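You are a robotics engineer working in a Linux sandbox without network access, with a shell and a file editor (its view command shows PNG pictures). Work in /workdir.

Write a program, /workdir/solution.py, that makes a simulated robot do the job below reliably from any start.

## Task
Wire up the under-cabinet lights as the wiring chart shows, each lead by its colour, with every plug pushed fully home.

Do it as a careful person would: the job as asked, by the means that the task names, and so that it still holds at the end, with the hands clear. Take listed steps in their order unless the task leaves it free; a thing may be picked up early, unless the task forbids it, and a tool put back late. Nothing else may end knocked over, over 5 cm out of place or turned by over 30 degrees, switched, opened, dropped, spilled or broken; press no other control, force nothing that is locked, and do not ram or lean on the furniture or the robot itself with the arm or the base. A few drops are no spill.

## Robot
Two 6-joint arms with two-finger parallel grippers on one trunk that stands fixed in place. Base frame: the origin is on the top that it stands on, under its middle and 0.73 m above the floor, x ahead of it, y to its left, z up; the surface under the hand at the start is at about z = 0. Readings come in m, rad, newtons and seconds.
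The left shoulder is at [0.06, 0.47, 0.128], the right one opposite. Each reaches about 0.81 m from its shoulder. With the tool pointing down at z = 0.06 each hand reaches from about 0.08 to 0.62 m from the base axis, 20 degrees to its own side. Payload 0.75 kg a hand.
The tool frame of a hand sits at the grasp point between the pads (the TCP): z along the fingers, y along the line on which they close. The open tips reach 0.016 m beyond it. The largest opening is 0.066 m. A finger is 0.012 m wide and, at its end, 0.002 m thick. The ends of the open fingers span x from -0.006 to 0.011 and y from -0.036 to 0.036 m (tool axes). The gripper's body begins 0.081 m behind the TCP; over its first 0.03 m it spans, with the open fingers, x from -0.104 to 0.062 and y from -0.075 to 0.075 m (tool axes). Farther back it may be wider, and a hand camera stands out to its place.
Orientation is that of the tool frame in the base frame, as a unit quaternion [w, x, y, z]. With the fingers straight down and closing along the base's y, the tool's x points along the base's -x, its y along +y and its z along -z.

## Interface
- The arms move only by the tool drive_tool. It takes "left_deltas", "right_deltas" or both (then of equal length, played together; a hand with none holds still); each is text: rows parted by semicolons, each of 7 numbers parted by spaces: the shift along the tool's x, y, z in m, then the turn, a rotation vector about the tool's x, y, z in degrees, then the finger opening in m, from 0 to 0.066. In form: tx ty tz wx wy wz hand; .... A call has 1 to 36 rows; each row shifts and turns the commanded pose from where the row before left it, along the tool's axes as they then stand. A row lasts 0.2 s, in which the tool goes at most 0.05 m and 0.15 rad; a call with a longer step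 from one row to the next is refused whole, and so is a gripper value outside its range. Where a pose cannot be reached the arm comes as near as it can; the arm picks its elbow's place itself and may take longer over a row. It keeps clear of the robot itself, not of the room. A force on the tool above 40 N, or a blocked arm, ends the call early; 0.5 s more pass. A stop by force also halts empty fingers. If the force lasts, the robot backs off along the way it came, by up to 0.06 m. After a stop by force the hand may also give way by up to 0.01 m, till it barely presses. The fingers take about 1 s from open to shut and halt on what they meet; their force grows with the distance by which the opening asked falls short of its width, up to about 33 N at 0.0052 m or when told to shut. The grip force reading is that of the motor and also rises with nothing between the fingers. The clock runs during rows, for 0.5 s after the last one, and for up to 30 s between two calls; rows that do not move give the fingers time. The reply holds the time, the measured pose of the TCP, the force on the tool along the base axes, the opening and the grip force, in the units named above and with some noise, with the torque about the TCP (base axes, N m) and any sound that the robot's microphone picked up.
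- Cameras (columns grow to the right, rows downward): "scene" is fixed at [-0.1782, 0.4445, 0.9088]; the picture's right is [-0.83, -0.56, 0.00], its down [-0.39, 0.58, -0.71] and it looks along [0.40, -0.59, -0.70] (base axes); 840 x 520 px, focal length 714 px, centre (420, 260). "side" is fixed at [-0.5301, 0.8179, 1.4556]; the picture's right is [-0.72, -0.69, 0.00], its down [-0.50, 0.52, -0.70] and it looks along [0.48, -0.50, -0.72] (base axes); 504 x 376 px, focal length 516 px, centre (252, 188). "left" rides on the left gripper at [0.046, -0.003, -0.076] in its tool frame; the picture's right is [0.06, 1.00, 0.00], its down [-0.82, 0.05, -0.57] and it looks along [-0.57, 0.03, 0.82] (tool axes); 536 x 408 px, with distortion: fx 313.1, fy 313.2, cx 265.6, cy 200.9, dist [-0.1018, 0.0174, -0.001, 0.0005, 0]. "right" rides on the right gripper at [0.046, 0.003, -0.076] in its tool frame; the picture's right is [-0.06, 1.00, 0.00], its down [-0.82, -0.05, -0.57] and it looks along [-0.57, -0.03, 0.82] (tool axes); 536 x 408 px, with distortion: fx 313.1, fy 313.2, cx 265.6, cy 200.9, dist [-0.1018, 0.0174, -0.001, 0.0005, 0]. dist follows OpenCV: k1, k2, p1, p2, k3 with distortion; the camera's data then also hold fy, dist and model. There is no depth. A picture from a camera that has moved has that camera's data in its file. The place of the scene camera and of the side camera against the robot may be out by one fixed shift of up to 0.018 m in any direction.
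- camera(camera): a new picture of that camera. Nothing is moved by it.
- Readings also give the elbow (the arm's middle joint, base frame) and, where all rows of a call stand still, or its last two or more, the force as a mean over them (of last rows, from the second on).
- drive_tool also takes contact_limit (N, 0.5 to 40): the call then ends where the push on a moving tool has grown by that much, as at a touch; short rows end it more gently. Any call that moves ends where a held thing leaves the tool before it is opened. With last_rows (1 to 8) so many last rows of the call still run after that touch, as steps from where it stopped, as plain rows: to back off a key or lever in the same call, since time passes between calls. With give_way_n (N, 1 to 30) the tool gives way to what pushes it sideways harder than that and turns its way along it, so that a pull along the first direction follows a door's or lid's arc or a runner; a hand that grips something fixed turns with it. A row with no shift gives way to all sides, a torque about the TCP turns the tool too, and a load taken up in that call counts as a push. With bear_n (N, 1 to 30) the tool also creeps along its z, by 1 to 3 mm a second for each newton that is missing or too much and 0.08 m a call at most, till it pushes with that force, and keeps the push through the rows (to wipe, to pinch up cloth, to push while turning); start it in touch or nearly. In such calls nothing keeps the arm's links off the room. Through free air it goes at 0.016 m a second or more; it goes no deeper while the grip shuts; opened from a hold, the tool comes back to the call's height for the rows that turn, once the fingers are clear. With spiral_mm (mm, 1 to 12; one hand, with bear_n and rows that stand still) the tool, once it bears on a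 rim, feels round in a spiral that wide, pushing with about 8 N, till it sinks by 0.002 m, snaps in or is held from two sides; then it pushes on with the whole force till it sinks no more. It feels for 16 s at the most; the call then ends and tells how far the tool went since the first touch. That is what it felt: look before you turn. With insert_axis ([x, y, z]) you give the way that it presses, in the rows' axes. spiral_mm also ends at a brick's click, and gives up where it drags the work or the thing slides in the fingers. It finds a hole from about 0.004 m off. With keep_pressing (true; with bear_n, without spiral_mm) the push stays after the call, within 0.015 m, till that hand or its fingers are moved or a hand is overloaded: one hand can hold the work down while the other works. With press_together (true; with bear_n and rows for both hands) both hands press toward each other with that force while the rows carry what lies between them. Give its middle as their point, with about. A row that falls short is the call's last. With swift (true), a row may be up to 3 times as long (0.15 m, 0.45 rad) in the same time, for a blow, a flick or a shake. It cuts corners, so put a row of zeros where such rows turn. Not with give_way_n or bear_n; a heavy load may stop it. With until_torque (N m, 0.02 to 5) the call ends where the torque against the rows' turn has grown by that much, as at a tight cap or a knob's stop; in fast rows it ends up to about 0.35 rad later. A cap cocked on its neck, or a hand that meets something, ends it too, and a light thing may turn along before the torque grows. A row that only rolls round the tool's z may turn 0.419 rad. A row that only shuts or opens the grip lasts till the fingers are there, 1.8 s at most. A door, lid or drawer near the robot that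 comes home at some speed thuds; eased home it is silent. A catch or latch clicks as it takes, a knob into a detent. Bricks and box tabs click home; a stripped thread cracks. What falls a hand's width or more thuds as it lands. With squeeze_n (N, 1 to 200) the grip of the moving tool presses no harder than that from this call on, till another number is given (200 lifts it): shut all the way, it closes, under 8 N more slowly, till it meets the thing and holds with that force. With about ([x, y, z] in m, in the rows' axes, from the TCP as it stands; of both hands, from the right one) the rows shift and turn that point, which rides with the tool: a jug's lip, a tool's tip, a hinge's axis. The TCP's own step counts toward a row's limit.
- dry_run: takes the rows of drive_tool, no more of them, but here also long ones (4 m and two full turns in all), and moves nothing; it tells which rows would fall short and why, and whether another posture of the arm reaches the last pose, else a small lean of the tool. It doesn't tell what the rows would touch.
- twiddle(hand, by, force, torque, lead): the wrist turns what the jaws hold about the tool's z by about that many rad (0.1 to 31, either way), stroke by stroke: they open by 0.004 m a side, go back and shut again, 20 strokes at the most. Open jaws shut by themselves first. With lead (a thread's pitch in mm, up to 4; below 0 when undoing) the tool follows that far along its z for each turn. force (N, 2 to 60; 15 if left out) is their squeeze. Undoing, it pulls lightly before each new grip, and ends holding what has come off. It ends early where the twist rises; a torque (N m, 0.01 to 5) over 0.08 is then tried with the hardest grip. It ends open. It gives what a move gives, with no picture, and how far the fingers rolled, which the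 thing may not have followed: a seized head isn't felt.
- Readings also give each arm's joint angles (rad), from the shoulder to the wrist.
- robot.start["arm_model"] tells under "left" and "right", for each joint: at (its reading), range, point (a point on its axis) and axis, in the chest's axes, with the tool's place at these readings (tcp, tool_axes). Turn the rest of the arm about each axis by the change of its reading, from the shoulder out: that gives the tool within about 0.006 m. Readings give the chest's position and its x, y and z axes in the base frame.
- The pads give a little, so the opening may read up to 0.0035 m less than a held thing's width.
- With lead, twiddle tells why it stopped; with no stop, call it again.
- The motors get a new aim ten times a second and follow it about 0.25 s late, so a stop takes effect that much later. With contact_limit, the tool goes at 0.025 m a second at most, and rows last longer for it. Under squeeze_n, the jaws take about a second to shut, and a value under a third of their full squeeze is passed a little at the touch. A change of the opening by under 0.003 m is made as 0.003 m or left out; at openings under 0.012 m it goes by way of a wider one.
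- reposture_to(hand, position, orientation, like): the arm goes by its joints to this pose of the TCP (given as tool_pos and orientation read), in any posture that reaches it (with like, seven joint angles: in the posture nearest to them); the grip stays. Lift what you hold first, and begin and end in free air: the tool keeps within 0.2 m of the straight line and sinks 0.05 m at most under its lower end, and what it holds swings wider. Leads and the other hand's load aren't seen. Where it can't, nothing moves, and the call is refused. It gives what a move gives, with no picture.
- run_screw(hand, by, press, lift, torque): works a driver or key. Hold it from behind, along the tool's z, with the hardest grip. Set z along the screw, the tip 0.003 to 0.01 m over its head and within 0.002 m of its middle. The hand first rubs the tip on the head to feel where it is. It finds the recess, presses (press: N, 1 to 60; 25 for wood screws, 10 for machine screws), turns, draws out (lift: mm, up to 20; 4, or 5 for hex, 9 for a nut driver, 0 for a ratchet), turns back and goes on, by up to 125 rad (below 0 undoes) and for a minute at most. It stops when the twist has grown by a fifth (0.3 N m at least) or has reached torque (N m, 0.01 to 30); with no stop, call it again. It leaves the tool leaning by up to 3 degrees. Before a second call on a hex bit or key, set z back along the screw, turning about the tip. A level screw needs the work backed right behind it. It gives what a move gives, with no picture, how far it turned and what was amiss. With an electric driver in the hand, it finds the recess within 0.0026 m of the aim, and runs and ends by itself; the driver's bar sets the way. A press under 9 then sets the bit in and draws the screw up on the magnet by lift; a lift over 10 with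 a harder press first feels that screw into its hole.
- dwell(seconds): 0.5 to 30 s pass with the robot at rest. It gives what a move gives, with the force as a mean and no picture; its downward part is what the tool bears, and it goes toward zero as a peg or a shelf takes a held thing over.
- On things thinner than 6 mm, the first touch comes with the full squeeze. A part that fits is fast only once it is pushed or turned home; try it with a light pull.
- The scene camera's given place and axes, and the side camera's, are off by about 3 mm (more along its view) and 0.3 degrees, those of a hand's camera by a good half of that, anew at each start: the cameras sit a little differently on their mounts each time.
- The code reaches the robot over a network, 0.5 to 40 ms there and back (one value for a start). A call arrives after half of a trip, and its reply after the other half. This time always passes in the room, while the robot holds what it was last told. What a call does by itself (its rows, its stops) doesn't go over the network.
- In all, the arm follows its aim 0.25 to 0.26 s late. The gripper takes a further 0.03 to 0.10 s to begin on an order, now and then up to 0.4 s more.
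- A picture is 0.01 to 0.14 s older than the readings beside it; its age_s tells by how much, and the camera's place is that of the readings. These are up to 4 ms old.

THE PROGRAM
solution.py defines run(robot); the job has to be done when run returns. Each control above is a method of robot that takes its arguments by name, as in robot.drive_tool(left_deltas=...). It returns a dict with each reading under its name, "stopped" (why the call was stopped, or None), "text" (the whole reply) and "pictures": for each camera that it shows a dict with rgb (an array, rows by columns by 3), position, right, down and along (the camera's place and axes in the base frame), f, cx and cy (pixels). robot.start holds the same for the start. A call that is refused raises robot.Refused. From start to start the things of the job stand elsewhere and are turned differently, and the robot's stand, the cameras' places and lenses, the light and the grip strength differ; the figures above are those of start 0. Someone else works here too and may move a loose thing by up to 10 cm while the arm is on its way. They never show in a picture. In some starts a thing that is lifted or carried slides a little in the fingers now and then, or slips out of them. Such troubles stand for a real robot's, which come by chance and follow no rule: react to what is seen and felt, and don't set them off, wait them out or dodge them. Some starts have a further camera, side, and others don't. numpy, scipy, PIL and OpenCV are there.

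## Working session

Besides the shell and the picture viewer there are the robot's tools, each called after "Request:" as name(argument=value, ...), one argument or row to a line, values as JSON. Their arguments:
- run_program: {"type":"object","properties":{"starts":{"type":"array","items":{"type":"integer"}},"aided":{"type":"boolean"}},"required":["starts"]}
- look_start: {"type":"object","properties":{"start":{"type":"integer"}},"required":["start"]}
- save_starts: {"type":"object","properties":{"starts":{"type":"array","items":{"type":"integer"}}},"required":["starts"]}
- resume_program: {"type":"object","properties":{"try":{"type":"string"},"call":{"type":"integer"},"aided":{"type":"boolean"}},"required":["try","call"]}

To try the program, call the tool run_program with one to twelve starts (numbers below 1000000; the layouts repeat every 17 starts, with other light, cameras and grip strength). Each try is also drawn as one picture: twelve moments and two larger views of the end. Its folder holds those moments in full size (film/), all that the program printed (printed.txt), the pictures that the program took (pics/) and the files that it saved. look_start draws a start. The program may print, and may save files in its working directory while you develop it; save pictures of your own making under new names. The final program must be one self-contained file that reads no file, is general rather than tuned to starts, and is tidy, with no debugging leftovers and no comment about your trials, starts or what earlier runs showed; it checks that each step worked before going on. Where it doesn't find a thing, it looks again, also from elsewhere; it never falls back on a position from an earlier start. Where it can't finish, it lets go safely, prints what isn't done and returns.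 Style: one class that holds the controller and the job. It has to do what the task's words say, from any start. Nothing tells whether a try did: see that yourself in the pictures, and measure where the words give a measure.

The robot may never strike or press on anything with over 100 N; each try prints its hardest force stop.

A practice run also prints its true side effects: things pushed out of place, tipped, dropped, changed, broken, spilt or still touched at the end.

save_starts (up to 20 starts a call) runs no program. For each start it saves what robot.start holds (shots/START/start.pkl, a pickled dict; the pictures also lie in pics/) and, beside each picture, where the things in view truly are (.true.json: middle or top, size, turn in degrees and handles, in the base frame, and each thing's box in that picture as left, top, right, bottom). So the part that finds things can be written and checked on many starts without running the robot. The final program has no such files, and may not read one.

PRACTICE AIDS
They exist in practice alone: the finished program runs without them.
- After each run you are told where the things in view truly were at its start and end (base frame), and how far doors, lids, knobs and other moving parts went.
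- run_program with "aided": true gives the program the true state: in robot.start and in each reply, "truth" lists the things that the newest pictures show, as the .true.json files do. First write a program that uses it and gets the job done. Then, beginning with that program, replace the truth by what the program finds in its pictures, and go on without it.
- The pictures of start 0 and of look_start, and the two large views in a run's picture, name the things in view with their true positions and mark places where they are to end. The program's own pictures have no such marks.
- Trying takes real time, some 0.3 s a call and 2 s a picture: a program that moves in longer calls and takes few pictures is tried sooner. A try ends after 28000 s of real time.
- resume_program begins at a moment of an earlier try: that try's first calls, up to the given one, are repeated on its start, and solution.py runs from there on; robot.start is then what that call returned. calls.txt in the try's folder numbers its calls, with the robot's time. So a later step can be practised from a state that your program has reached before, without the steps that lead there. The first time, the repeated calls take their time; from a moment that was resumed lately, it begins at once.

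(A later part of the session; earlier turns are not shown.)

Request:
run_program(
  starts=[1027,1028,1029,1030,1035,1044,1045,1046,1047,1052,1031,1036],
)

```text
start 1027: the program ran to its end; ended at 1010 s after 741 calls; force stops 0; side effects: none; picture: runs/036_start1027/film.png
truly, at the start (base frame, m): black lead middle [0.244, -0.17, 0.003]; black plug middle [0.324, -0.155, 0.006], turned -98.0 degrees; black plug middle [0.316, -0.207, 0.006], turned -98.0 degrees; white lead middle [0.315, -0.066, 0.003]; white plug middle [0.387, -0.029, 0.006], turned -82.0 degrees; white plug middle [0.394, -0.081, 0.006], turned -82.0 degrees; red lead middle [0.296, -0.478, 0.002]; red plug middle [0.391, -0.417, 0.006], turned -71.0 degrees; red plug middle [0.408, -0.467, 0.006], turned -71.0 degrees; blue lead middle [0.318, -0.183, 0.004]; blue plug middle [0.416, -0.137, 0.006], turned -74.0 degrees; blue plug middle [0.43, -0.187, 0.006], turned -74.0 degrees; yellow lead middle [0.301, -0.321, 0.002]; yellow plug middle [0.413, -0.315, 0.006], turned -100.0 degrees; yellow plug middle [0.404, -0.366, 0.006], turned -100.0 degrees; hot water header middle [0.409, 0.527, 0.026], turned -90.0 degrees
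truly, at the end (base frame, m): black lead middle [0.366, 0.007, 0.017]; black plug middle [0.441, 0.045, 0.026], turned -90.0 degrees; black plug middle [0.441, -0.03, 0.026], turned -90.0 degrees; white lead middle [0.365, -0.101, 0.018]; white plug middle [0.441, -0.07, 0.026], turned -90.0 degrees; white plug middle [0.441, -0.132, 0.026], turned -90.0 degrees; red lead middle [0.352, -0.294, 0.011]; red plug middle [0.441, -0.172, 0.026], turned -90.0 degrees; red plug middle [0.441, -0.417, 0.026], turned -91.0 degrees; blue lead middle [0.337, -0.267, 0.013]; blue plug middle [0.441, -0.212, 0.026], turned -90.0 degrees; blue plug middle [0.441, -0.325, 0.026], turned -90.0 degrees; yellow lead middle [0.356, -0.381, 0.012]; yellow plug middle [0.441, -0.252, 0.026], turned -90.0 degrees; yellow plug middle [0.441, -0.509, 0.026], turned -90.0 degrees; blue handled valve middle [0.314, 0.3, 0.03], turned -102.0 degrees

start 1028: the program ran to its end; ended at 876 s after 658 calls; force stops 0; side effects: none; picture: runs/036_start1028/film.png
truly, at the start (base frame, m): black lead middle [0.292, -0.007, 0.003]; black plug middle [0.37, -0.03, 0.006], turned -125.0 degrees; black plug middle [0.34, -0.072, 0.006], turned -125.0 degrees; white lead middle [0.344, 0.089, 0.003]; white plug middle [0.425, 0.09, 0.006], turned -108.0 degrees; white plug middle [0.409, 0.04, 0.006], turned -108.0 degrees; red lead middle [0.304, -0.429, 0.002]; red plug middle [0.407, -0.476, 0.006], turned -128.0 degrees; red plug middle [0.376, -0.517, 0.006], turned -128.0 degrees; blue lead middle [0.276, -0.163, 0.002]; blue plug middle [0.388, -0.152, 0.006], turned -98.0 degrees; blue plug middle [0.381, -0.203, 0.006], turned -98.0 degrees; yellow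 lead middle [0.314, -0.245, 0.002]; yellow plug middle [0.426, -0.25, 0.006], turned -106.0 degrees; yellow plug middle [0.412, -0.3, 0.006], turned -106.0 degrees; hot water header middle [0.409, 0.527, 0.026], turned -90.0 degrees
truly, at the end (base frame, m): black lead middle [0.366, 0.007, 0.016]; black plug middle [0.441, 0.045, 0.026], turned -90.0 degrees; black plug middle [0.441, -0.03, 0.026], turned -90.0 degrees; white lead middle [0.366, -0.103, 0.014]; white plug middle [0.441, -0.07, 0.026], turned -90.0 degrees; white plug middle [0.441, -0.132, 0.026], turned -90.0 degrees; red lead middle [0.352, -0.294, 0.011]; red plug middle [0.441, -0.172, 0.026], turned -90.0 degrees; red plug middle [0.441, -0.417, 0.026], turned -90.0 degrees; blue lead middle [0.334, -0.271, 0.012]; blue plug middle [0.441, -0.212, 0.026], turned -90.0 degrees; blue plug middle [0.441, -0.325, 0.026], turned -90.0 degrees; yellow lead middle [0.355, -0.38, 0.013]; yellow plug middle [0.441, -0.252, 0.026], turned -89.0 degrees; yellow plug middle [0.441, -0.509, 0.026], turned -90.0 degrees; blue handled valve middle [0.389, 0.298, 0.03], turned -86.0 degrees

start 1029: the program ran to its end; ended at 1111 s after 852 calls; force stops 1, the hardest at 42 N; side effects: none; picture: runs/036_start1029/film.png
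truly, at the start (base frame, m): black lead middle [0.35, -0.084, 0.003]; black plug middle [0.426, -0.058, 0.006], turned -90.0 degrees; black plug middle [0.426, -0.11, 0.006], turned -90.0 degrees; white lead middle [0.281, 0.033, 0.003]; white plug middle [0.353, 0.071, 0.006], turned -81.0 degrees; white plug middle [0.361, 0.019, 0.006], turned -81.0 degrees; red lead middle [0.322, -0.391, 0.002]; red plug middle [0.428, -0.431, 0.006], turned -116.0 degrees; red plug middle [0.398, -0.471, 0.006], turned -126.0 degrees; blue lead middle [0.268, -0.235, 0.002]; blue plug middle [0.337, -0.146, 0.006], turned -51.0 degrees; blue plug middle [0.369, -0.186, 0.006], turned -51.0 degrees; yellow lead middle [0.283, -0.317, 0.003]; yellow plug middle [0.386, -0.282, 0.006], turned -81.0 degrees; yellow plug middle [0.396, -0.315, 0.006], turned -82.0 degrees; hot water header middle [0.409, 0.527, 0.026], turned -90.0 degrees
truly, at the end (base frame, m): black lead middle [0.366, 0.007, 0.016]; black plug middle [0.441, 0.045, 0.026], turned -90.0 degrees; black plug middle [0.441, -0.03, 0.026], turned -90.0 degrees; white lead middle [0.365, -0.102, 0.017]; white plug middle [0.441, -0.07, 0.026], turned -90.0 degrees; white plug middle [0.441, -0.132, 0.026], turned -90.0 degrees; red lead middle [0.352, -0.294, 0.011]; red plug middle [0.441, -0.172, 0.026], turned -90.0 degrees; red plug middle [0.441, -0.417, 0.026], turned -90.0 degrees; blue lead middle [0.334, -0.27, 0.012]; blue plug middle [0.441, -0.212, 0.026], turned -90.0 degrees; blue plug middle [0.441, -0.325, 0.026], turned -90.0 degrees; yellow lead middle [0.355, -0.381, 0.013]; yellow plug middle [0.441, -0.252, 0.026], turned -90.0 degrees; yellow plug middle [0.441, -0.509, 0.026], turned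 -91.0 degrees; blue handled valve middle [0.389, 0.298, 0.03], turned -86.0 degrees

start 1030: the program ran to its end; ended at 871 s after 661 calls; force stops 0; side effects: none; picture: runs/036_start1030/film.png
truly, at the start (base frame, m): black lead middle [0.24, -0.087, 0.003]; black plug middle [0.319, -0.105, 0.006], turned -122.0 degrees; black plug middle [0.292, -0.149, 0.006], turned -122.0 degrees; white lead middle [0.259, 0.029, 0.003]; white plug middle [0.34, 0.025, 0.006], turned -111.0 degrees; white plug middle [0.321, -0.024, 0.006], turned -111.0 degrees; red lead middle [0.297, -0.57, 0.002]; red plug middle [0.377, -0.491, 0.006], turned -59.0 degrees; red plug middle [0.404, -0.535, 0.006], turned -59.0 degrees; blue lead middle [0.328, -0.156, 0.002]; blue plug middle [0.402, -0.065, 0.006], turned -78.0 degrees; blue plug middle [0.413, -0.116, 0.006], turned -78.0 degrees; yellow lead middle [0.189, -0.324, 0.002]; yellow plug middle [0.297, -0.294, 0.006], turned -88.0 degrees; yellow plug middle [0.299, -0.346, 0.006], turned -88.0 degrees; hot water header middle [0.409, 0.527, 0.026], turned -90.0 degrees
truly, at the end (base frame, m): black lead middle [0.366, 0.007, 0.017]; black plug middle [0.441, 0.045, 0.026], turned -90.0 degrees; black plug middle [0.441, -0.03, 0.026], turned -90.0 degrees; white lead middle [0.366, -0.102, 0.016]; white plug middle [0.441, -0.07, 0.026], turned -90.0 degrees; white plug middle [0.441, -0.132, 0.026], turned -90.0 degrees; red lead middle [0.352, -0.294, 0.011]; red plug middle [0.441, -0.172, 0.026], turned -89.0 degrees; red plug middle [0.441, -0.417, 0.026], turned -91.0 degrees; blue lead middle [0.342, -0.295, 0.013]; blue plug middle [0.441, -0.212, 0.026], turned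 -90.0 degrees; blue plug middle [0.441, -0.325, 0.026], turned -90.0 degrees; yellow lead middle [0.355, -0.38, 0.013]; yellow plug middle [0.441, -0.252, 0.026], turned -89.0 degrees; yellow plug middle [0.441, -0.509, 0.026], turned -91.0 degrees; blue handled valve middle [0.239, 0.298, 0.03], turned -82.0 degrees

start 1035: the program ran to its end; ended at 1200 s after 907 calls; force stops 1, the hardest at 41 N; side effects: none; picture: runs/036_start1035/film.png
truly, at the start (base frame, m): black lead middle [0.318, -0.082, 0.003]; black plug middle [0.399, -0.08, 0.006], turned -108.0 degrees; black plug middle [0.384, -0.13, 0.006], turned -107.0 degrees; white lead middle [0.214, -0.01, 0.003]; white plug middle [0.281, 0.035, 0.006], turned -75.0 degrees; white plug middle [0.294, -0.015, 0.006], turned -75.0 degrees; red lead middle [0.321, -0.416, 0.003]; red plug middle [0.429, -0.441, 0.006], turned -119.0 degrees; red plug middle [0.408, -0.491, 0.006], turned -115.0 degrees; blue lead middle [0.325, -0.135, 0.003]; blue plug middle [0.428, -0.179, 0.006], turned -127.0 degrees; blue plug middle [0.397, -0.221, 0.006], turned -127.0 degrees; yellow lead middle [0.268, -0.399, 0.005]; yellow plug middle [0.353, -0.323, 0.006], turned -60.0 degrees; yellow plug middle [0.376, -0.373, 0.006], turned -63.0 degrees; hot water header middle [0.409, 0.527, 0.026], turned -90.0 degrees
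truly, at the end (base frame, m): black lead middle [0.366, 0.007, 0.017]; black plug middle [0.441, 0.045, 0.026], turned -90.0 degrees; black plug middle [0.441, -0.03, 0.026], turned -90.0 degrees; white lead middle [0.366, -0.103, 0.015]; white plug middle [0.441, -0.07, 0.026], turned -90.0 degrees; white plug middle [0.441, -0.132, 0.026], turned -90.0 degrees; red lead middle [0.353, -0.289, 0.011]; red plug middle [0.441, -0.172, 0.026], turned -90.0 degrees; red plug middle [0.441, -0.417, 0.026], turned -90.0 degrees; blue lead middle [0.334, -0.269, 0.012]; blue plug middle [0.441, -0.212, 0.026], turned -90.0 degrees; blue plug middle [0.441, -0.325, 0.026], turned -90.0 degrees; yellow lead middle [0.384, -0.383, 0.017]; yellow plug middle [0.441, -0.509, 0.026], turned -90.0 degrees; yellow plug middle [0.441, -0.252, 0.026], turned -89.0 degrees; blue handled valve middle [0.314, 0.3, 0.03], turned -102.0 degrees
Trouble: the red plug is not under the hand
Trouble: stopped in row 2 (right hand): the force on the tool passed its limit at 41 N (the readings are from after the stop); the commanded pose is now the measured one

start 1044: the program ran to its end; ended at 997 s after 725 calls; force stops 0; side effects: none; picture: runs/036_start1044/film.png
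truly, at the start (base frame, m): black lead middle [0.244, -0.17, 0.003]; black plug middle [0.324, -0.155, 0.006], turned -98.0 degrees; black plug middle [0.316, -0.207, 0.006], turned -98.0 degrees; white lead middle [0.315, -0.065, 0.003]; white plug middle [0.387, -0.029, 0.006], turned -82.0 degrees; white plug middle [0.394, -0.081, 0.006], turned -82.0 degrees; red lead middle [0.296, -0.478, 0.002]; red plug middle [0.391, -0.417, 0.006], turned -71.0 degrees; red plug middle [0.408, -0.466, 0.006], turned -71.0 degrees; blue lead middle [0.318, -0.183, 0.004]; blue plug middle [0.416, -0.137, 0.006], turned -74.0 degrees; blue plug middle [0.43, -0.187, 0.006], turned -74.0 degrees; yellow lead middle [0.301, -0.321, 0.002]; yellow plug middle [0.413, -0.315, 0.006], turned -100.0 degrees; yellow plug middle [0.404, -0.366, 0.006], turned -100.0 degrees; hot water header middle [0.409, 0.527, 0.026], turned -90.0 degrees
truly, at the end (base frame, m): black lead middle [0.366, 0.008, 0.018]; black plug middle [0.441, 0.045, 0.026], turned -91.0 degrees; black plug middle [0.441, -0.03, 0.026], turned -90.0 degrees; white lead middle [0.365, -0.101, 0.017]; white plug middle [0.441, -0.07, 0.026], turned -90.0 degrees; white plug middle [0.441, -0.132, 0.026], turned -90.0 degrees; red lead middle [0.352, -0.294, 0.012]; red plug middle [0.441, -0.172, 0.026], turned -89.0 degrees; red plug middle [0.441, -0.417, 0.026], turned -90.0 degrees; blue lead middle [0.335, -0.261, 0.014]; blue plug middle [0.441, -0.212, 0.026], turned -90.0 degrees; blue plug middle [0.441, -0.325, 0.026], turned -90.0 degrees; yellow lead middle [0.355, -0.379, 0.012]; yellow plug middle [0.441, -0.252, 0.026], turned -89.0 degrees; yellow plug middle [0.441, -0.509, 0.026],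 turned -91.0 degrees; blue handled valve middle [0.314, 0.3, 0.03], turned -102.0 degrees

start 1045: the program ran to its end; ended at 907 s after 687 calls; force stops 0; side effects: none; picture: runs/036_start1045/film.png
truly, at the start (base frame, m): black lead middle [0.292, -0.007, 0.003]; black plug middle [0.37, -0.03, 0.006], turned -125.0 degrees; black plug middle [0.34, -0.072, 0.006], turned -125.0 degrees; white lead middle [0.344, 0.089, 0.003]; white plug middle [0.425, 0.09, 0.006], turned -108.0 degrees; white plug middle [0.409, 0.04, 0.006], turned -108.0 degrees; red lead middle [0.304, -0.429, 0.002]; red plug middle [0.407, -0.475, 0.006], turned -128.0 degrees; red plug middle [0.376, -0.517, 0.006], turned -128.0 degrees; blue lead middle [0.276, -0.163, 0.002]; blue plug middle [0.388, -0.152, 0.006], turned -98.0 degrees; blue plug middle [0.381, -0.203, 0.006], turned -98.0 degrees; yellow lead middle [0.314, -0.245, 0.002]; yellow plug middle [0.426, -0.25, 0.006], turned -106.0 degrees; yellow plug middle [0.412, -0.3, 0.006], turned -106.0 degrees; hot water header middle [0.409, 0.527, 0.026], turned -90.0 degrees
truly, at the end (base frame, m): black lead middle [0.366, 0.007, 0.016]; black plug middle [0.441, 0.045, 0.026], turned -90.0 degrees; black plug middle [0.441, -0.03, 0.026], turned -90.0 degrees; white lead middle [0.366, -0.103, 0.015]; white plug middle [0.441, -0.07, 0.027], turned -90.0 degrees; white plug middle [0.441, -0.132, 0.026], turned -90.0 degrees; red lead middle [0.352, -0.295, 0.011]; red plug middle [0.441, -0.172, 0.026], turned -89.0 degrees; red plug middle [0.441, -0.417, 0.026], turned -90.0 degrees; blue lead middle [0.334, -0.27, 0.012]; blue plug middle [0.441, -0.212, 0.026], turned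 -90.0 degrees; blue plug middle [0.441, -0.325, 0.026], turned -90.0 degrees; yellow lead middle [0.355, -0.38, 0.013]; yellow plug middle [0.441, -0.252, 0.026], turned -90.0 degrees; yellow plug middle [0.441, -0.509, 0.026], turned -91.0 degrees; blue handled valve middle [0.314, 0.3, 0.03], turned -102.0 degrees

start 1046: the program ran to its end; ended at 1045 s after 782 calls; force stops 0; side effects: none; picture: runs/036_start1046/film.png
truly, at the start (base frame, m): black lead middle [0.35, -0.084, 0.003]; black plug middle [0.426, -0.058, 0.006], turned -90.0 degrees; black plug middle [0.426, -0.11, 0.006], turned -90.0 degrees; white lead middle [0.281, 0.033, 0.003]; white plug middle [0.353, 0.071, 0.006], turned -81.0 degrees; white plug middle [0.361, 0.02, 0.006], turned -81.0 degrees; red lead middle [0.322, -0.391, 0.002]; red plug middle [0.429, -0.431, 0.006], turned -116.0 degrees; red plug middle [0.398, -0.471, 0.006], turned -126.0 degrees; blue lead middle [0.268, -0.235, 0.002]; blue plug middle [0.337, -0.146, 0.006], turned -51.0 degrees; blue plug middle [0.37, -0.186, 0.006], turned -51.0 degrees; yellow lead middle [0.283, -0.317, 0.003]; yellow plug middle [0.386, -0.282, 0.006], turned -81.0 degrees; yellow plug middle [0.396, -0.315, 0.006], turned -82.0 degrees; hot water header middle [0.409, 0.527, 0.026], turned -90.0 degrees
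truly, at the end (base frame, m): black lead middle [0.366, 0.007, 0.017]; black plug middle [0.441, 0.045, 0.026], turned -90.0 degrees; black plug middle [0.441, -0.03, 0.026], turned -90.0 degrees; white lead middle [0.366, -0.102, 0.016]; white plug middle [0.441, -0.07, 0.026], turned -90.0 degrees; white plug middle [0.441, -0.132, 0.026], turned -90.0 degrees; red lead middle [0.352, -0.294, 0.012]; red plug middle [0.441, -0.172, 0.026], turned -90.0 degrees; red plug middle [0.441, -0.417, 0.026], turned -90.0 degrees; blue lead middle [0.334, -0.27, 0.012]; blue plug middle [0.441, -0.212, 0.026], turned -90.0 degrees; blue plug middle [0.441, -0.325, 0.026], turned -90.0 degrees; yellow lead middle [0.356, -0.381, 0.013]; yellow plug middle [0.441, -0.252, 0.026], turned -90.0 degrees; yellow plug middle [0.441, -0.509, 0.026], turned -91.0 degrees; hot water header middle [0.409, 0.527, 0.026], turned -90.0 degrees

start 1047: the program ran to its end; ended at 867 s after 656 calls; force stops 0; side effects: none; picture: runs/036_start1047/film.png
truly, at the start (base frame, m): black lead middle [0.24, -0.087, 0.003]; black plug middle [0.319, -0.105, 0.006], turned -122.0 degrees; black plug middle [0.292, -0.149, 0.006], turned -121.0 degrees; white lead middle [0.259, 0.029, 0.003]; white plug middle [0.34, 0.025, 0.006], turned -111.0 degrees; white plug middle [0.321, -0.023, 0.006], turned -111.0 degrees; red lead middle [0.297, -0.57, 0.002]; red plug middle [0.377, -0.491, 0.006], turned -59.0 degrees; red plug middle [0.404, -0.535, 0.006], turned -59.0 degrees; blue lead middle [0.328, -0.156, 0.002]; blue plug middle [0.402, -0.065, 0.006], turned -78.0 degrees; blue plug middle [0.413, -0.116, 0.006], turned -78.0 degrees; yellow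 lead middle [0.189, -0.324, 0.002]; yellow plug middle [0.297, -0.294, 0.006], turned -88.0 degrees; yellow plug middle [0.299, -0.346, 0.006], turned -88.0 degrees; hot water header middle [0.409, 0.527, 0.026], turned -90.0 degrees
truly, at the end (base frame, m): black lead middle [0.366, 0.007, 0.019]; black plug middle [0.441, 0.045, 0.027], turned -90.0 degrees; black plug middle [0.441, -0.03, 0.026], turned -90.0 degrees; white lead middle [0.365, -0.102, 0.016]; white plug middle [0.441, -0.07, 0.026], turned -90.0 degrees; white plug middle [0.441, -0.132, 0.026], turned -90.0 degrees; red lead middle [0.352, -0.294, 0.011]; red plug middle [0.441, -0.172, 0.026], turned -89.0 degrees; red plug middle [0.441, -0.417, 0.026], turned -90.0 degrees; blue lead middle [0.342, -0.296, 0.013]; blue plug middle [0.441, -0.212, 0.026], turned -90.0 degrees; blue plug middle [0.441, -0.325, 0.026], turned -90.0 degrees; yellow lead middle [0.356, -0.38, 0.013]; yellow plug middle [0.441, -0.252, 0.026], turned -90.0 degrees; yellow plug middle [0.441, -0.509, 0.026], turned -91.0 degrees; copper hammer arrester middle [0.465, 0.299, 0.05], turned -90.0 degrees

start 1052: the program ran to its end; ended at 1156 s after 851 calls; force stops 0; side effects: none; picture: runs/036_start1052/film.png
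truly, at the start (base frame, m): black lead middle [0.318, -0.082, 0.003]; black plug middle [0.399, -0.08, 0.006], turned -108.0 degrees; black plug middle [0.384, -0.13, 0.006], turned -107.0 degrees; white lead middle [0.214, -0.01, 0.003]; white plug middle [0.281, 0.035, 0.006], turned -75.0 degrees; white plug middle [0.294, -0.015, 0.006], turned -75.0 degrees; red lead middle [0.321, -0.416, 0.003]; red plug middle [0.429, -0.441, 0.006], turned -119.0 degrees; red plug middle [0.408, -0.491, 0.006], turned -115.0 degrees; blue lead middle [0.325, -0.135, 0.003]; blue plug middle [0.428, -0.179, 0.006], turned -127.0 degrees; blue plug middle [0.397, -0.221, 0.006], turned -127.0 degrees; yellow lead middle [0.268, -0.399, 0.005]; yellow plug middle [0.353, -0.323, 0.006], turned -60.0 degrees; yellow plug middle [0.376, -0.373, 0.006], turned -63.0 degrees; hot water header middle [0.409, 0.527, 0.026], turned -90.0 degrees
truly, at the end (base frame, m): black lead middle [0.366, 0.006, 0.014]; black plug middle [0.441, 0.045, 0.026], turned -90.0 degrees; black plug middle [0.441, -0.03, 0.026], turned -90.0 degrees; white lead middle [0.366, -0.102, 0.015]; white plug middle [0.441, -0.07, 0.026], turned -90.0 degrees; white plug middle [0.441, -0.132, 0.026], turned -90.0 degrees; red lead middle [0.352, -0.293, 0.011]; red plug middle [0.441, -0.172, 0.026], turned -90.0 degrees; red plug middle [0.441, -0.417, 0.026], turned -90.0 degrees; blue lead middle [0.334, -0.267, 0.012]; blue plug middle [0.441, -0.212, 0.026], turned -90.0 degrees; blue plug middle [0.441, -0.325, 0.026], turned -90.0 degrees; yellow lead middle [0.383, -0.383, 0.015]; yellow plug middle [0.441, -0.509, 0.025], turned -90.0 degrees; yellow plug middle [0.441, -0.252, 0.026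], turned -90.0 degrees; copper hammer arrester middle [0.465, 0.299, 0.05], turned -90.0 degrees

start 1031: the program ran to its end; ended at 842 s after 656 calls; force stops 0; side effects: none; picture: runs/036_start1031/film.png
truly, at the start (base frame, m): black lead middle [0.336, -0.102, 0.003]; black plug middle [0.388, -0.04, 0.006], turned -58.0 degrees; black plug middle [0.415, -0.084, 0.006], turned -58.0 degrees; white lead middle [0.19, 0.055, 0.003]; white plug middle [0.271, 0.046, 0.006], turned -115.0 degrees; white plug middle [0.249, -0.001, 0.006], turned -114.0 degrees; red lead middle [0.308, -0.397, 0.002]; red plug middle [0.416, -0.43, 0.006], turned -120.0 degrees; red plug middle [0.39, -0.475, 0.006], turned -120.0 degrees; blue lead middle [0.274, -0.195, 0.002]; blue plug middle [0.385, -0.209, 0.006], turned -111.0 degrees; blue plug middle [0.367, -0.258, 0.006], turned -111.0 degrees; yellow lead middle [0.288, -0.303, 0.002]; yellow plug middle [0.4, -0.313, 0.006], turned -109.0 degrees; yellow plug middle [0.383, -0.363, 0.006], turned -108.0 degrees; hot water header middle [0.409, 0.527, 0.026], turned -90.0 degrees
truly, at the end (base frame, m): black lead middle [0.366, 0.007, 0.017]; black plug middle [0.441, 0.045, 0.026], turned -90.0 degrees; black plug middle [0.441, -0.03, 0.026], turned -90.0 degrees; white lead middle [0.366, -0.103, 0.015]; white plug middle [0.441, -0.07, 0.026], turned -90.0 degrees; white plug middle [0.441, -0.132, 0.026], turned -90.0 degrees; red lead middle [0.352, -0.294, 0.011]; red plug middle [0.441, -0.172, 0.026], turned -90.0 degrees; red plug middle [0.441, -0.417, 0.026], turned -90.0 degrees; blue lead middle [0.335, -0.278, 0.012]; blue plug middle [0.441, -0.212,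 0.026], turned -90.0 degrees; blue plug middle [0.441, -0.325, 0.026], turned -90.0 degrees; yellow lead middle [0.356, -0.38, 0.013]; yellow plug middle [0.441, -0.252, 0.026], turned -90.0 degrees; yellow plug middle [0.441, -0.509, 0.026], turned -90.0 degrees; blue handled valve middle [0.314, 0.3, 0.03], turned -102.0 degrees

start 1036: the program ran to its end; ended at 1018 s after 753 calls; force stops 0; side effects: none; picture: runs/036_start1036/film.png
truly, at the start (base frame, m): black lead middle [0.236, -0.141, 0.003]; black plug middle [0.313, -0.117, 0.006], turned -91.0 degrees; black plug middle [0.312, -0.169, 0.006], turned -91.0 degrees; white lead middle [0.254, 0.018, 0.003]; white plug middle [0.333, 0.038, 0.006], turned -94.0 degrees; white plug middle [0.329, -0.014, 0.006], turned -94.0 degrees; red lead middle [0.322, -0.436, 0.002]; red plug middle [0.432, -0.411, 0.006], turned -90.0 degrees; red plug middle [0.432, -0.463, 0.006], turned -90.0 degrees; blue lead middle [0.306, -0.132, 0.006]; blue plug middle [0.415, -0.16, 0.006], turned -123.0 degrees; blue plug middle [0.386, -0.204, 0.006], turned -123.0 degrees; yellow lead middle [0.266, -0.273, 0.002]; yellow plug middle [0.377, -0.26, 0.006], turned -96.0 degrees; yellow plug middle [0.371, -0.311, 0.006], turned -96.0 degrees; copper hammer arrester middle [0.465, 0.349, 0.05], turned -90.0 degrees
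truly, at the end (base frame, m): black lead middle [0.367, 0.061, 0.017]; black plug middle [0.441, 0.095, 0.026], turned -90.0 degrees; black plug middle [0.441, 0.02, 0.026], turned -90.0 degrees; white lead middle [0.365, -0.051, 0.018]; white plug middle [0.441, -0.02, 0.026], turned -91.0 degrees; white plug middle [0.441, -0.082, 0.026], turned -90.0 degrees; red lead middle [0.352, -0.245, 0.011]; red plug middle [0.441, -0.122, 0.026], turned -89.0 degrees; red plug middle [0.441, -0.367, 0.026], turned -90.0 degrees; blue lead middle [0.336, -0.228, 0.015]; blue plug middle [0.441, -0.162, 0.026], turned -90.0 degrees; blue plug middle [0.441, -0.275, 0.026], turned -90.0 degrees; yellow lead middle [0.356, -0.33, 0.013]; yellow plug middle [0.441, -0.202, 0.026], turned -90.0 degrees; yellow plug middle [0.441, -0.459, 0.026], turned -90.0 degrees; blue handled valve middle [0.314, 0.35, 0.03], turned -102.0 degrees
```

```bash
cd /workdir && md5sum solution.py solution_v13_final.py && for d in runs/036_*; do echo "== $d: $(wc -l < $d/printed.txt) lines"; cat $d/printed.txt | cut -c1-220; done; ls runs/036_start1029; for s in 1029 1035; do echo "--- $s"; grep -n -i -E "stop|force" runs/036_start$s/calls.txt | cut -c1-200 | head -20; done; head -5 runs/036_start1029/calls.txt | cut -c1-200
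```

```text
5b3a04c1965105999deee33dc8387381  solution.py
5b3a04c1965105999deee33dc8387381  solution_v13_final.py
== runs/036_start1027: 0 lines
== runs/036_start1028: 0 lines
== runs/036_start1029: 0 lines
== runs/036_start1030: 0 lines
== runs/036_start1031: 0 lines
== runs/036_start1035: 2 lines
Trouble: the red plug is not under the hand
Trouble: stopped in row 2 (right hand): the force on the tool passed its limit at 41 N (the readings are from after the stop); the commanded pose is now the measured one
== runs/036_start1036: 0 lines
== runs/036_start1044: 0 lines
== runs/036_start1045: 0 lines
== runs/036_start1046: 0 lines
== runs/036_start1047: 0 lines
== runs/036_start1052: 0 lines
calls.txt
film
film.png
pics
printed.txt
solution.py
--- 1029
--- 1035
1 1.8 s drive_tool
2 5.2 s drive_tool
3 5.3 s camera
4 13.6 s drive_tool
5 13.6 s camera
```

View /workdir/runs/036_start1029/film.png

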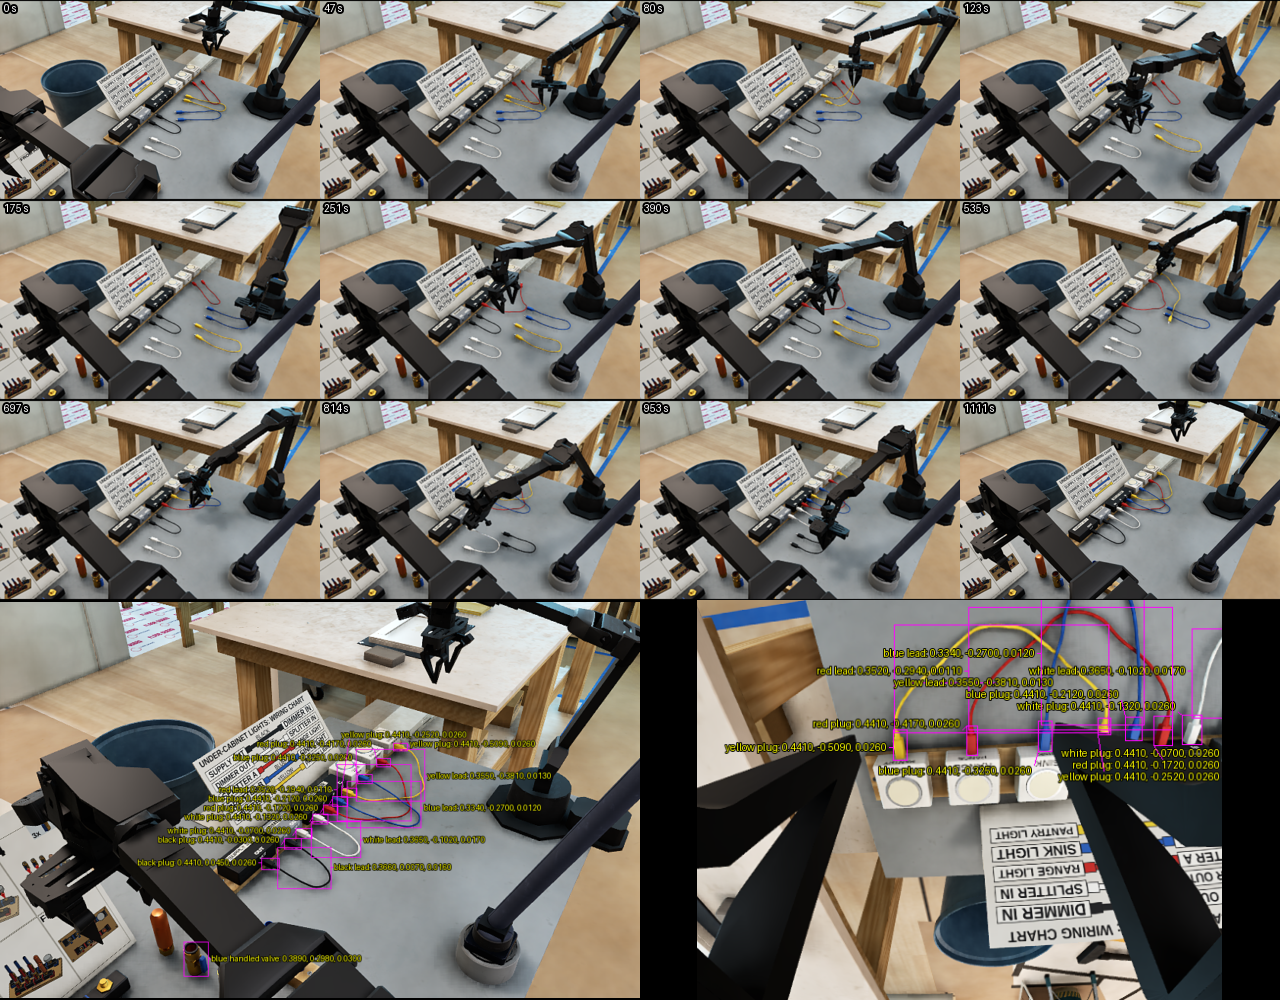

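View /workdir/runs/036_start1035/film.png

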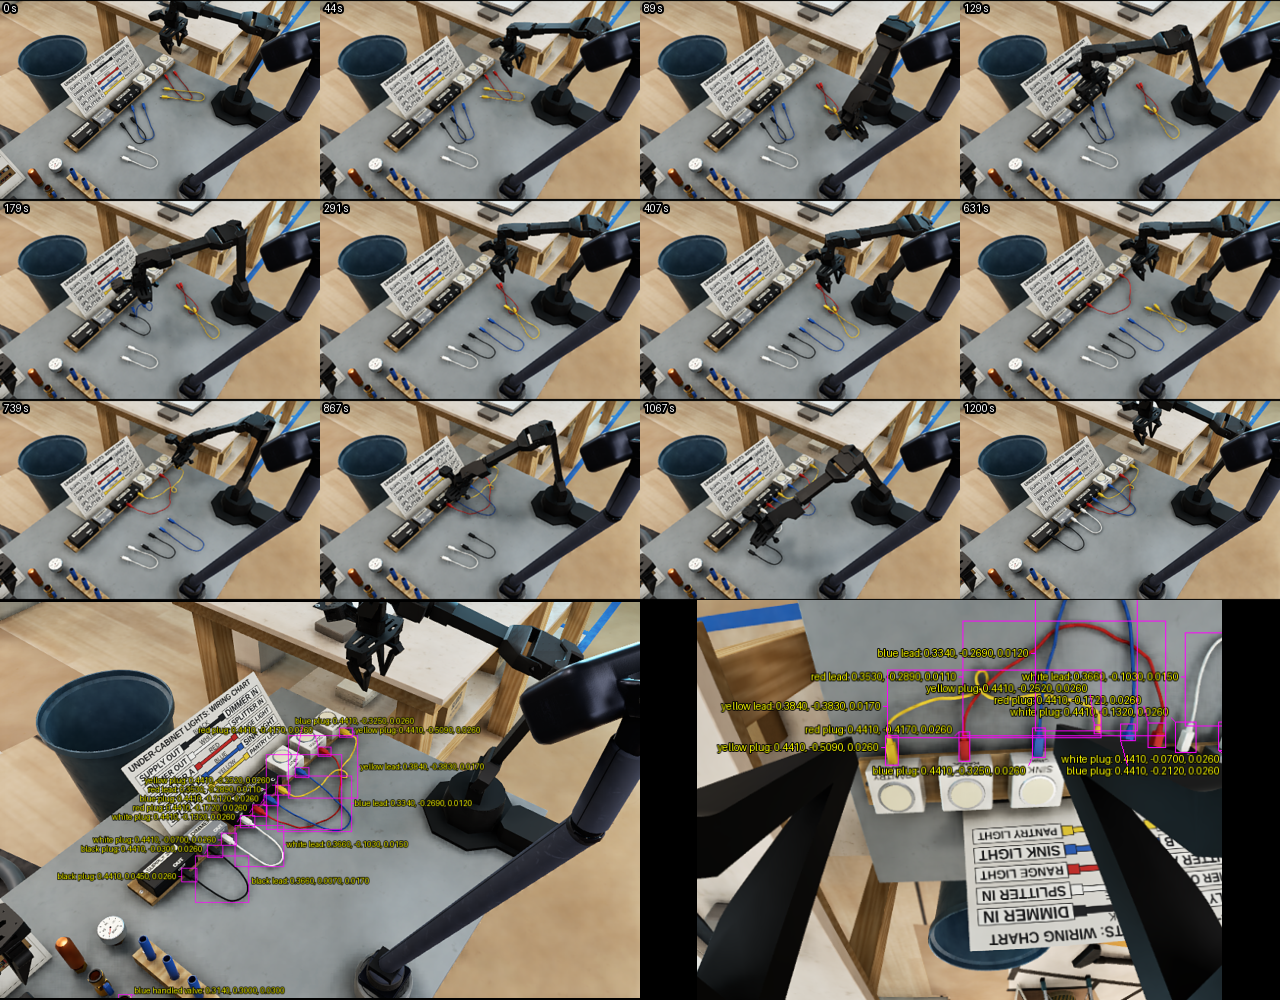

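```bash
cd /workdir && ls runs/036_start1035/pics | wc -l && ls runs/036_start1035/pics | head -8 && ls runs/036_start1035/film && awk '$2>255 && $2<500 {printf "%s:%s:%s ", $1,$2,substr($4,1,3)}' runs/036_start1035/calls.txt | fold -w 220; echo; grep -n "not under the hand" solution.py; grep -n '"stopped"\]\|\.stopped' solution.py
```

```text
478
000_left.json
000_left.png
000_right.json
000_right.png
000_scene.json
000_scene.png
000_side.json
000_side.png
00_0s.png
01_44s.png
02_89s.png
03_129s.png
04_179s.png
05_291s.png
06_407s.png
07_631s.png
08_739s.png
09_867s.png
10_1067s.png
11_1200s.png
163:256.3:dri 164:257.2:dri 165:258.1:dri 166:259.0:dri 167:260.7:dri 168:262.2:dri 169:264.2:dri 170:268.1:dri 171:268.1:cam 172:274.0:dri 173:274.0:cam 174:278.0:dri 175:278.0:cam 176:282.2:dri 177:282.2:cam 178:284.5:
dri 179:284.5:cam 180:288.1:dri 181:288.1:cam 182:291.3:dri 183:291.4:cam 184:296.8:dri 185:296.8:cam 186:300.6:dri 187:300.6:cam 188:305.2:dri 189:305.2:cam 190:308.7:dri 191:308.7:cam 192:314.0:dri 193:314.0:cam 194:31
8.3:dri 195:318.3:cam 196:321.9:dri 197:321.9:cam 198:326.3:dri 199:326.3:cam 200:329.3:dri 201:329.3:cam 202:334.4:dri 203:334.4:cam 204:337.2:dri 205:337.2:cam 206:340.3:dri 207:340.4:cam 208:342.5:dri 209:342.6:cam 21
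0:346.1:dri 211:346.1:cam 212:350.9:dri 213:350.9:cam 214:355.4:dri 215:355.4:cam 216:359.4:dri 217:359.4:cam 218:361.5:dri 219:361.5:cam 220:363.0:dri 221:363.9:dri 222:364.9:dri 223:367.6:dri 224:368.3:rep 225:368.4:ca
m 226:374.2:dri 227:374.2:cam 228:379.7:dri 229:379.8:cam 230:384.5:dri 231:384.5:cam 232:389.0:dri 233:389.0:cam 234:394.0:dri 235:394.0:cam 236:397.2:dri 237:397.2:cam 238:400.8:dri 239:400.9:cam 240:403.9:dri 241:404.
0:cam 242:406.8:dri 243:406.8:cam 244:411.6:dri 245:411.6:cam 246:414.4:dri 247:414.4:cam 248:417.5:dri 249:417.5:cam 250:419.8:dri 251:419.8:cam 252:423.4:dri 253:423.4:cam 254:427.9:dri 255:427.9:cam 256:432.4:dri 257:
432.4:cam 258:435.6:dri 259:435.6:cam 260:436.8:dri 261:436.8:cam 262:437.7:dry 263:437.8:dry 264:437.8:dry 265:437.9:dry 266:437.9:dry 267:438.0:dry 268:438.1:dry 269:438.1:dry 270:438.2:dry 271:438.3:dry 272:438.3:dry 
273:438.4:dry 274:438.4:dry 275:438.5:dry 276:438.6:dry 277:438.6:dry 278:438.7:dry 279:438.7:dry 280:438.8:dry 281:438.8:dry 282:438.9:dry 283:438.9:dry 284:439.0:dry 285:439.0:dry 286:439.1:dry 287:439.1:dry 288:439.2:
dry 289:439.3:dry 290:439.3:dry 291:439.4:dry 292:439.4:dry 293:439.5:dry 294:439.6:dry 295:439.6:dry 296:439.7:dry 297:439.7:dry 298:439.8:dry 299:439.9:dry 300:439.9:dry 301:440.0:dry 302:440.0:dry 303:440.1:dry 304:44
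0.2:dry 305:440.2:dry 306:440.3:dry 307:440.4:dry 308:440.5:dry 309:442.2:dri 310:443.5:dri 311:445.1:dri 312:446.0:dri 313:446.9:dri 314:447.8:dri 315:449.1:dri 316:450.2:dri 317:451.5:dri 318:452.9:dri 319:454.2:dri 32
0:455.7:dri 321:457.0:dri 322:458.3:dri 323:459.6:dri 324:460.9:dri 325:462.1:dri 326:463.2:dri 327:464.3:dri 328:465.4:dri 329:466.5:dri 330:467.6:dri 331:468.8:dri 332:469.9:dri 333:471.0:dri 334:472.1:dri 335:473.2:dr
i 336:474.4:dri 337:475.5:dri 338:481.2:dri 339:482.5:dri 340:483.4:dri 341:484.4:dri 342:485.3:dri 343:486.8:dri 344:488.3:dri 345:490.2:dri 346:494.1:dri 347:494.2:cam 348:499.9:dri 349:499.9:cam 
1483:            raise RuntimeError("the %s plug is not under the hand" % plug.colour)
956:            if self.now["stopped"] or "out of reach" in self.now["text"]:
958:                return self.now["stopped"] or "the hand cannot get there"
```

```bash
cd /workdir && sed -n 940,1000p solution.py && grep -n "    def " solution.py | sed -n 1,200p | awk -F'def ' '{printf "%s%s; ", $1, $2}' | sed 's/ \+/ /g' | fold -w 220; echo; ls runs/036_start1035/pics | grep png | sed -n 40,110p | tr '\n' ' '
```

```text
        """The rows that take the arm's command along the path."""
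        steps = [untwist(inv(start) @ goal) for start, goal in zip([arm.command] + path, path)]
        rows = [" ".join("%.6f" % v for v in (*step[:3], *np.degrees(step[3:]), arm.opening)) for step in steps]
        return {arm.name + "_deltas": ";".join(rows)}

    def drive(self, arm, path, opening=None):
        """Command the poses of the path, one a row; gives why it was stopped, if it was."""
        arm.opening = arm.opening if opening is None else opening
        path = [row for start, goal in zip([arm.command] + path, path) for row in self.route(arm, start, goal, 0.048)]
        for first in range(0, len(path), MOST_ROWS):
            part = path[first:first + MOST_ROWS]
            self.now = self.robot.drive_tool(**self.deltas(arm, part))
            self.take_readings(arm)
            arm.command = part[-1]
            if "snap" in self.now["text"] and arm.held:
                self.note_snap(arm)
            if self.now["stopped"] or "out of reach" in self.now["text"]:
                arm.command, arm.adrift, self.tugged = arm.read, True, True
                return self.now["stopped"] or "the hand cannot get there"
        return None

    def restate_command(self, arm):
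        """After a stop the commanded pose is only roughly known; give it anew, as a whole pose."""
        arm.adrift = False
        x, y, z, w = Rotation.from_matrix(arm.command[:3, :3]).as_quat().tolist()
        self.now = self.robot.reposture_to(hand=arm.name, position=arm.command[:3, 3].tolist(),
                                           orientation=[w, x, y, z], like=list(self.now[arm.name + "_joint angles"]))
        self.take_readings(arm)

    def within_reach(self, arm, *tools):
        """Ask the robot whether the hand can go through these poses without meeting its body."""
        path = self.path_through(arm, tools, 0.04)[1:]
        rows = self.deltas(arm, path[::-(len(path) // MOST_ROWS + 1)][::-1])
        return "fall short" not in self.robot.dry_run(**rows)["text"]

    def route(self, arm, start, goal, step=0.04):
        """Rows from one commanded pose to another: straight if the arm allows, else by its joints."""
        limits = step, min(6 * step, 0.13)
        change = untwist(inv(start) @ goal)
        count = int((np.linalg.norm(change.reshape(2, 3), axis=1) / limits).max()) + 1
        if count == 1:
            return [goal]
        path = [start @ twist(change * k / count) for k in range(count + 1)]
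        joints = np.array([backward(arm.chain, target) for target in path])
        if (np.abs(np.diff(joints, axis=0)).max() < 0.3
                and all(self.room(arm, between) > -0.08 for between in joints[1:-1])):
            return path[1:]
        while True:
            path = [start] + [forward(arm.chain, between)
                              for between in np.linspace(joints[0], joints[-1], count + 1)[1:-1]] + [goal]
            steps = np.array([untwist(inv(a) @ b) for a, b in zip(path, path[1:])])
            if (np.linalg.norm(steps.reshape(-1, 2, 3), axis=2) <= limits).all():
                return path[1:]
            count += 1

    def path_through(self, arm, tools, step):
        """The poses, as the joints will read them, from the present one through the given ones."""
        path = [arm.read]
        for tool in tools:
            path += self.route(arm, path[-1], forward(arm.chain, self.joints_for(arm, tool)), step)
        return path
415: total(image, kernel):; 529: misses(at):; 616: candidates_at(grid):; 625: candidates_at(grid):; 732: attempt(yaw):; 768: beside(layer, along):; 869: __init__(self, robot):; 885: make_arm(self, name):; 899: take_readi
ngs(self, arm):; 907: base(state):; 910: tool(self, arm, state=None):; 916: mount(self, arm, state=None):; 919: joints_for(self, arm, tool):; 925: room(arm, joints):; 930: leaned(self, arm, tool, pivot):; 939: deltas(arm
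, path):; 945: drive(self, arm, path, opening=None):; 961: restate_command(self, arm):; 969: within_reach(self, arm, *tools):; 975: route(self, arm, start, goal, step=0.04):; 995: path_through(self, arm, tools, step):; 1
002: follow(self, arm, path, opening=None, free=True):; 1020: move(self, arm, *tools, opening=None, step=0.04, free=True):; 1023: settle(self, arm, tool, tolerance):; 1030: haul(self, arm, *tools):; 1044: grip(self, arm,
 opening):; 1047: travel(self, arm, goal, opening=None):; 1057: park(self, arm):; 1060: use(self, name):; 1075: find_rail(self):; 1091: calibrate(self, arm, base):; 1102: sees_rail(self, arm, place):; 1108: measure_finge
rs(self, arm, view):; 1116: look(self, arm):; 1131: model(state):; 1134: matcher(seen, reach):; 1153: measure_held(self, arm, view):; 1169: look_down(self, spot, distance):; 1183: viewpoint(self, arm, spot, distance):; 1
191: survey(self):; 1212: look_closely(self, plug):; 1224: follow_cable(self, plug, length):; 1237: free_sockets(self, colour):; 1240: wired(self):; 1243: loose_plugs(self, colour):; 1247: failures_at(self, plug):; 1250:
 strain(self, arm, tool):; 1255: unwinds(self, arm, tools):; 1259: nearness(self, frame):; 1264: fixtures(self):; 1272: way_for(self, thing, target, grasps, arm_costs):; 1291: way_to_socket(self, plug, socket, arms=("rig
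ht", "left")):; 1298: free_spots(self, plugs, length):; 1315: cable_grips(self, plug, cable, ideal):; 1329: shift_options(self, plugs, cable, ideal):; 1348: way_to_shift(self, plugs, cable, ideal):; 1364: order(self):; 1
366: rank(colour):; 1372: choose(self):; 1390: hidden_plug(self, colours):; 1400: in_the_way(self, plug, socket):; 1419: feel_down(self, arm, tool, lowest):; 1430: pinch_cable(self, arm, tool):; 1442: shift_clear(self, *
plugs):; 1465: lift_out(self, colours):; 1472: measure_lying(self, arm, plug, first):; 1488: close_on(self, arm, plug, hold):; 1499: pick(self, arm, plug, socket, way):; 1517: draw_back(self, arm, plug):; 1527: look_at_h
eld(self, arm):; 1535: carry(self, arm, target):; 1545: release(self, arm):; 1550: tip(self, arm, socket):; 1554: holding(self, arm, socket, depth, aside):; 1558: pressing(self, arm, tool, force):; 1572: line_up(self, ar
m, socket, aside):; 1583: note_snap(self, arm):; 1590: note_empty(self, socket):; 1595: push(self, arm, socket, aside=(0, 0)):; 1617: plug_in(self, arm, socket):; 1630: check_socket(self, arm, socket):; 1647: press_home(
self, socket):; 1675: pull_out(self, arm, socket):; 1687: put_down(self, arm):; 1702: let_go(self):; 1717: wire_one(self):; 1755: inspect(self):; 1765: next_step(self):; 1780: attempt(self, step):; 1788: run(self):; 
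214_right.png 217_right.png 219_right.png 221_right.png 223_right.png 226_right.png 228_right.png 230_right.png 232_right.png 235_right.png 237_right.png 239_right.png 241_right.png 243_right.png 245_right.png 248_right.png 250_right.png 252_right.png 254_right.png 256_right.png 263_right.png 265_right.png 267_right.png 270_right.png 272_right.png 274_right.png 276_right.png 278_right.png 280_right.png 283_right.png 285_right.png 287_right.png 289_right.png 291_right.png 293_right.png 295_right.png 298_right.png 300_right.png 302_right.png 390_right.png 392_right.png 394_right.png 397_right.png 399_right.png 401_right.png 403_right.png 407_right.png 416_right.png 418_right.png 420_right.png 423_right.png 425_right.png 427_right.png 429_right.png 434_right.png 436_right.png 438_right.png 441_right.png 443_right.png 445_right.png 447_right.png 451_right.png 471_right.png 473_right.png 475_right.png 477_right.png 479_right.png 481_right.png 483_right.png 488_right.png 490_right.png 
```

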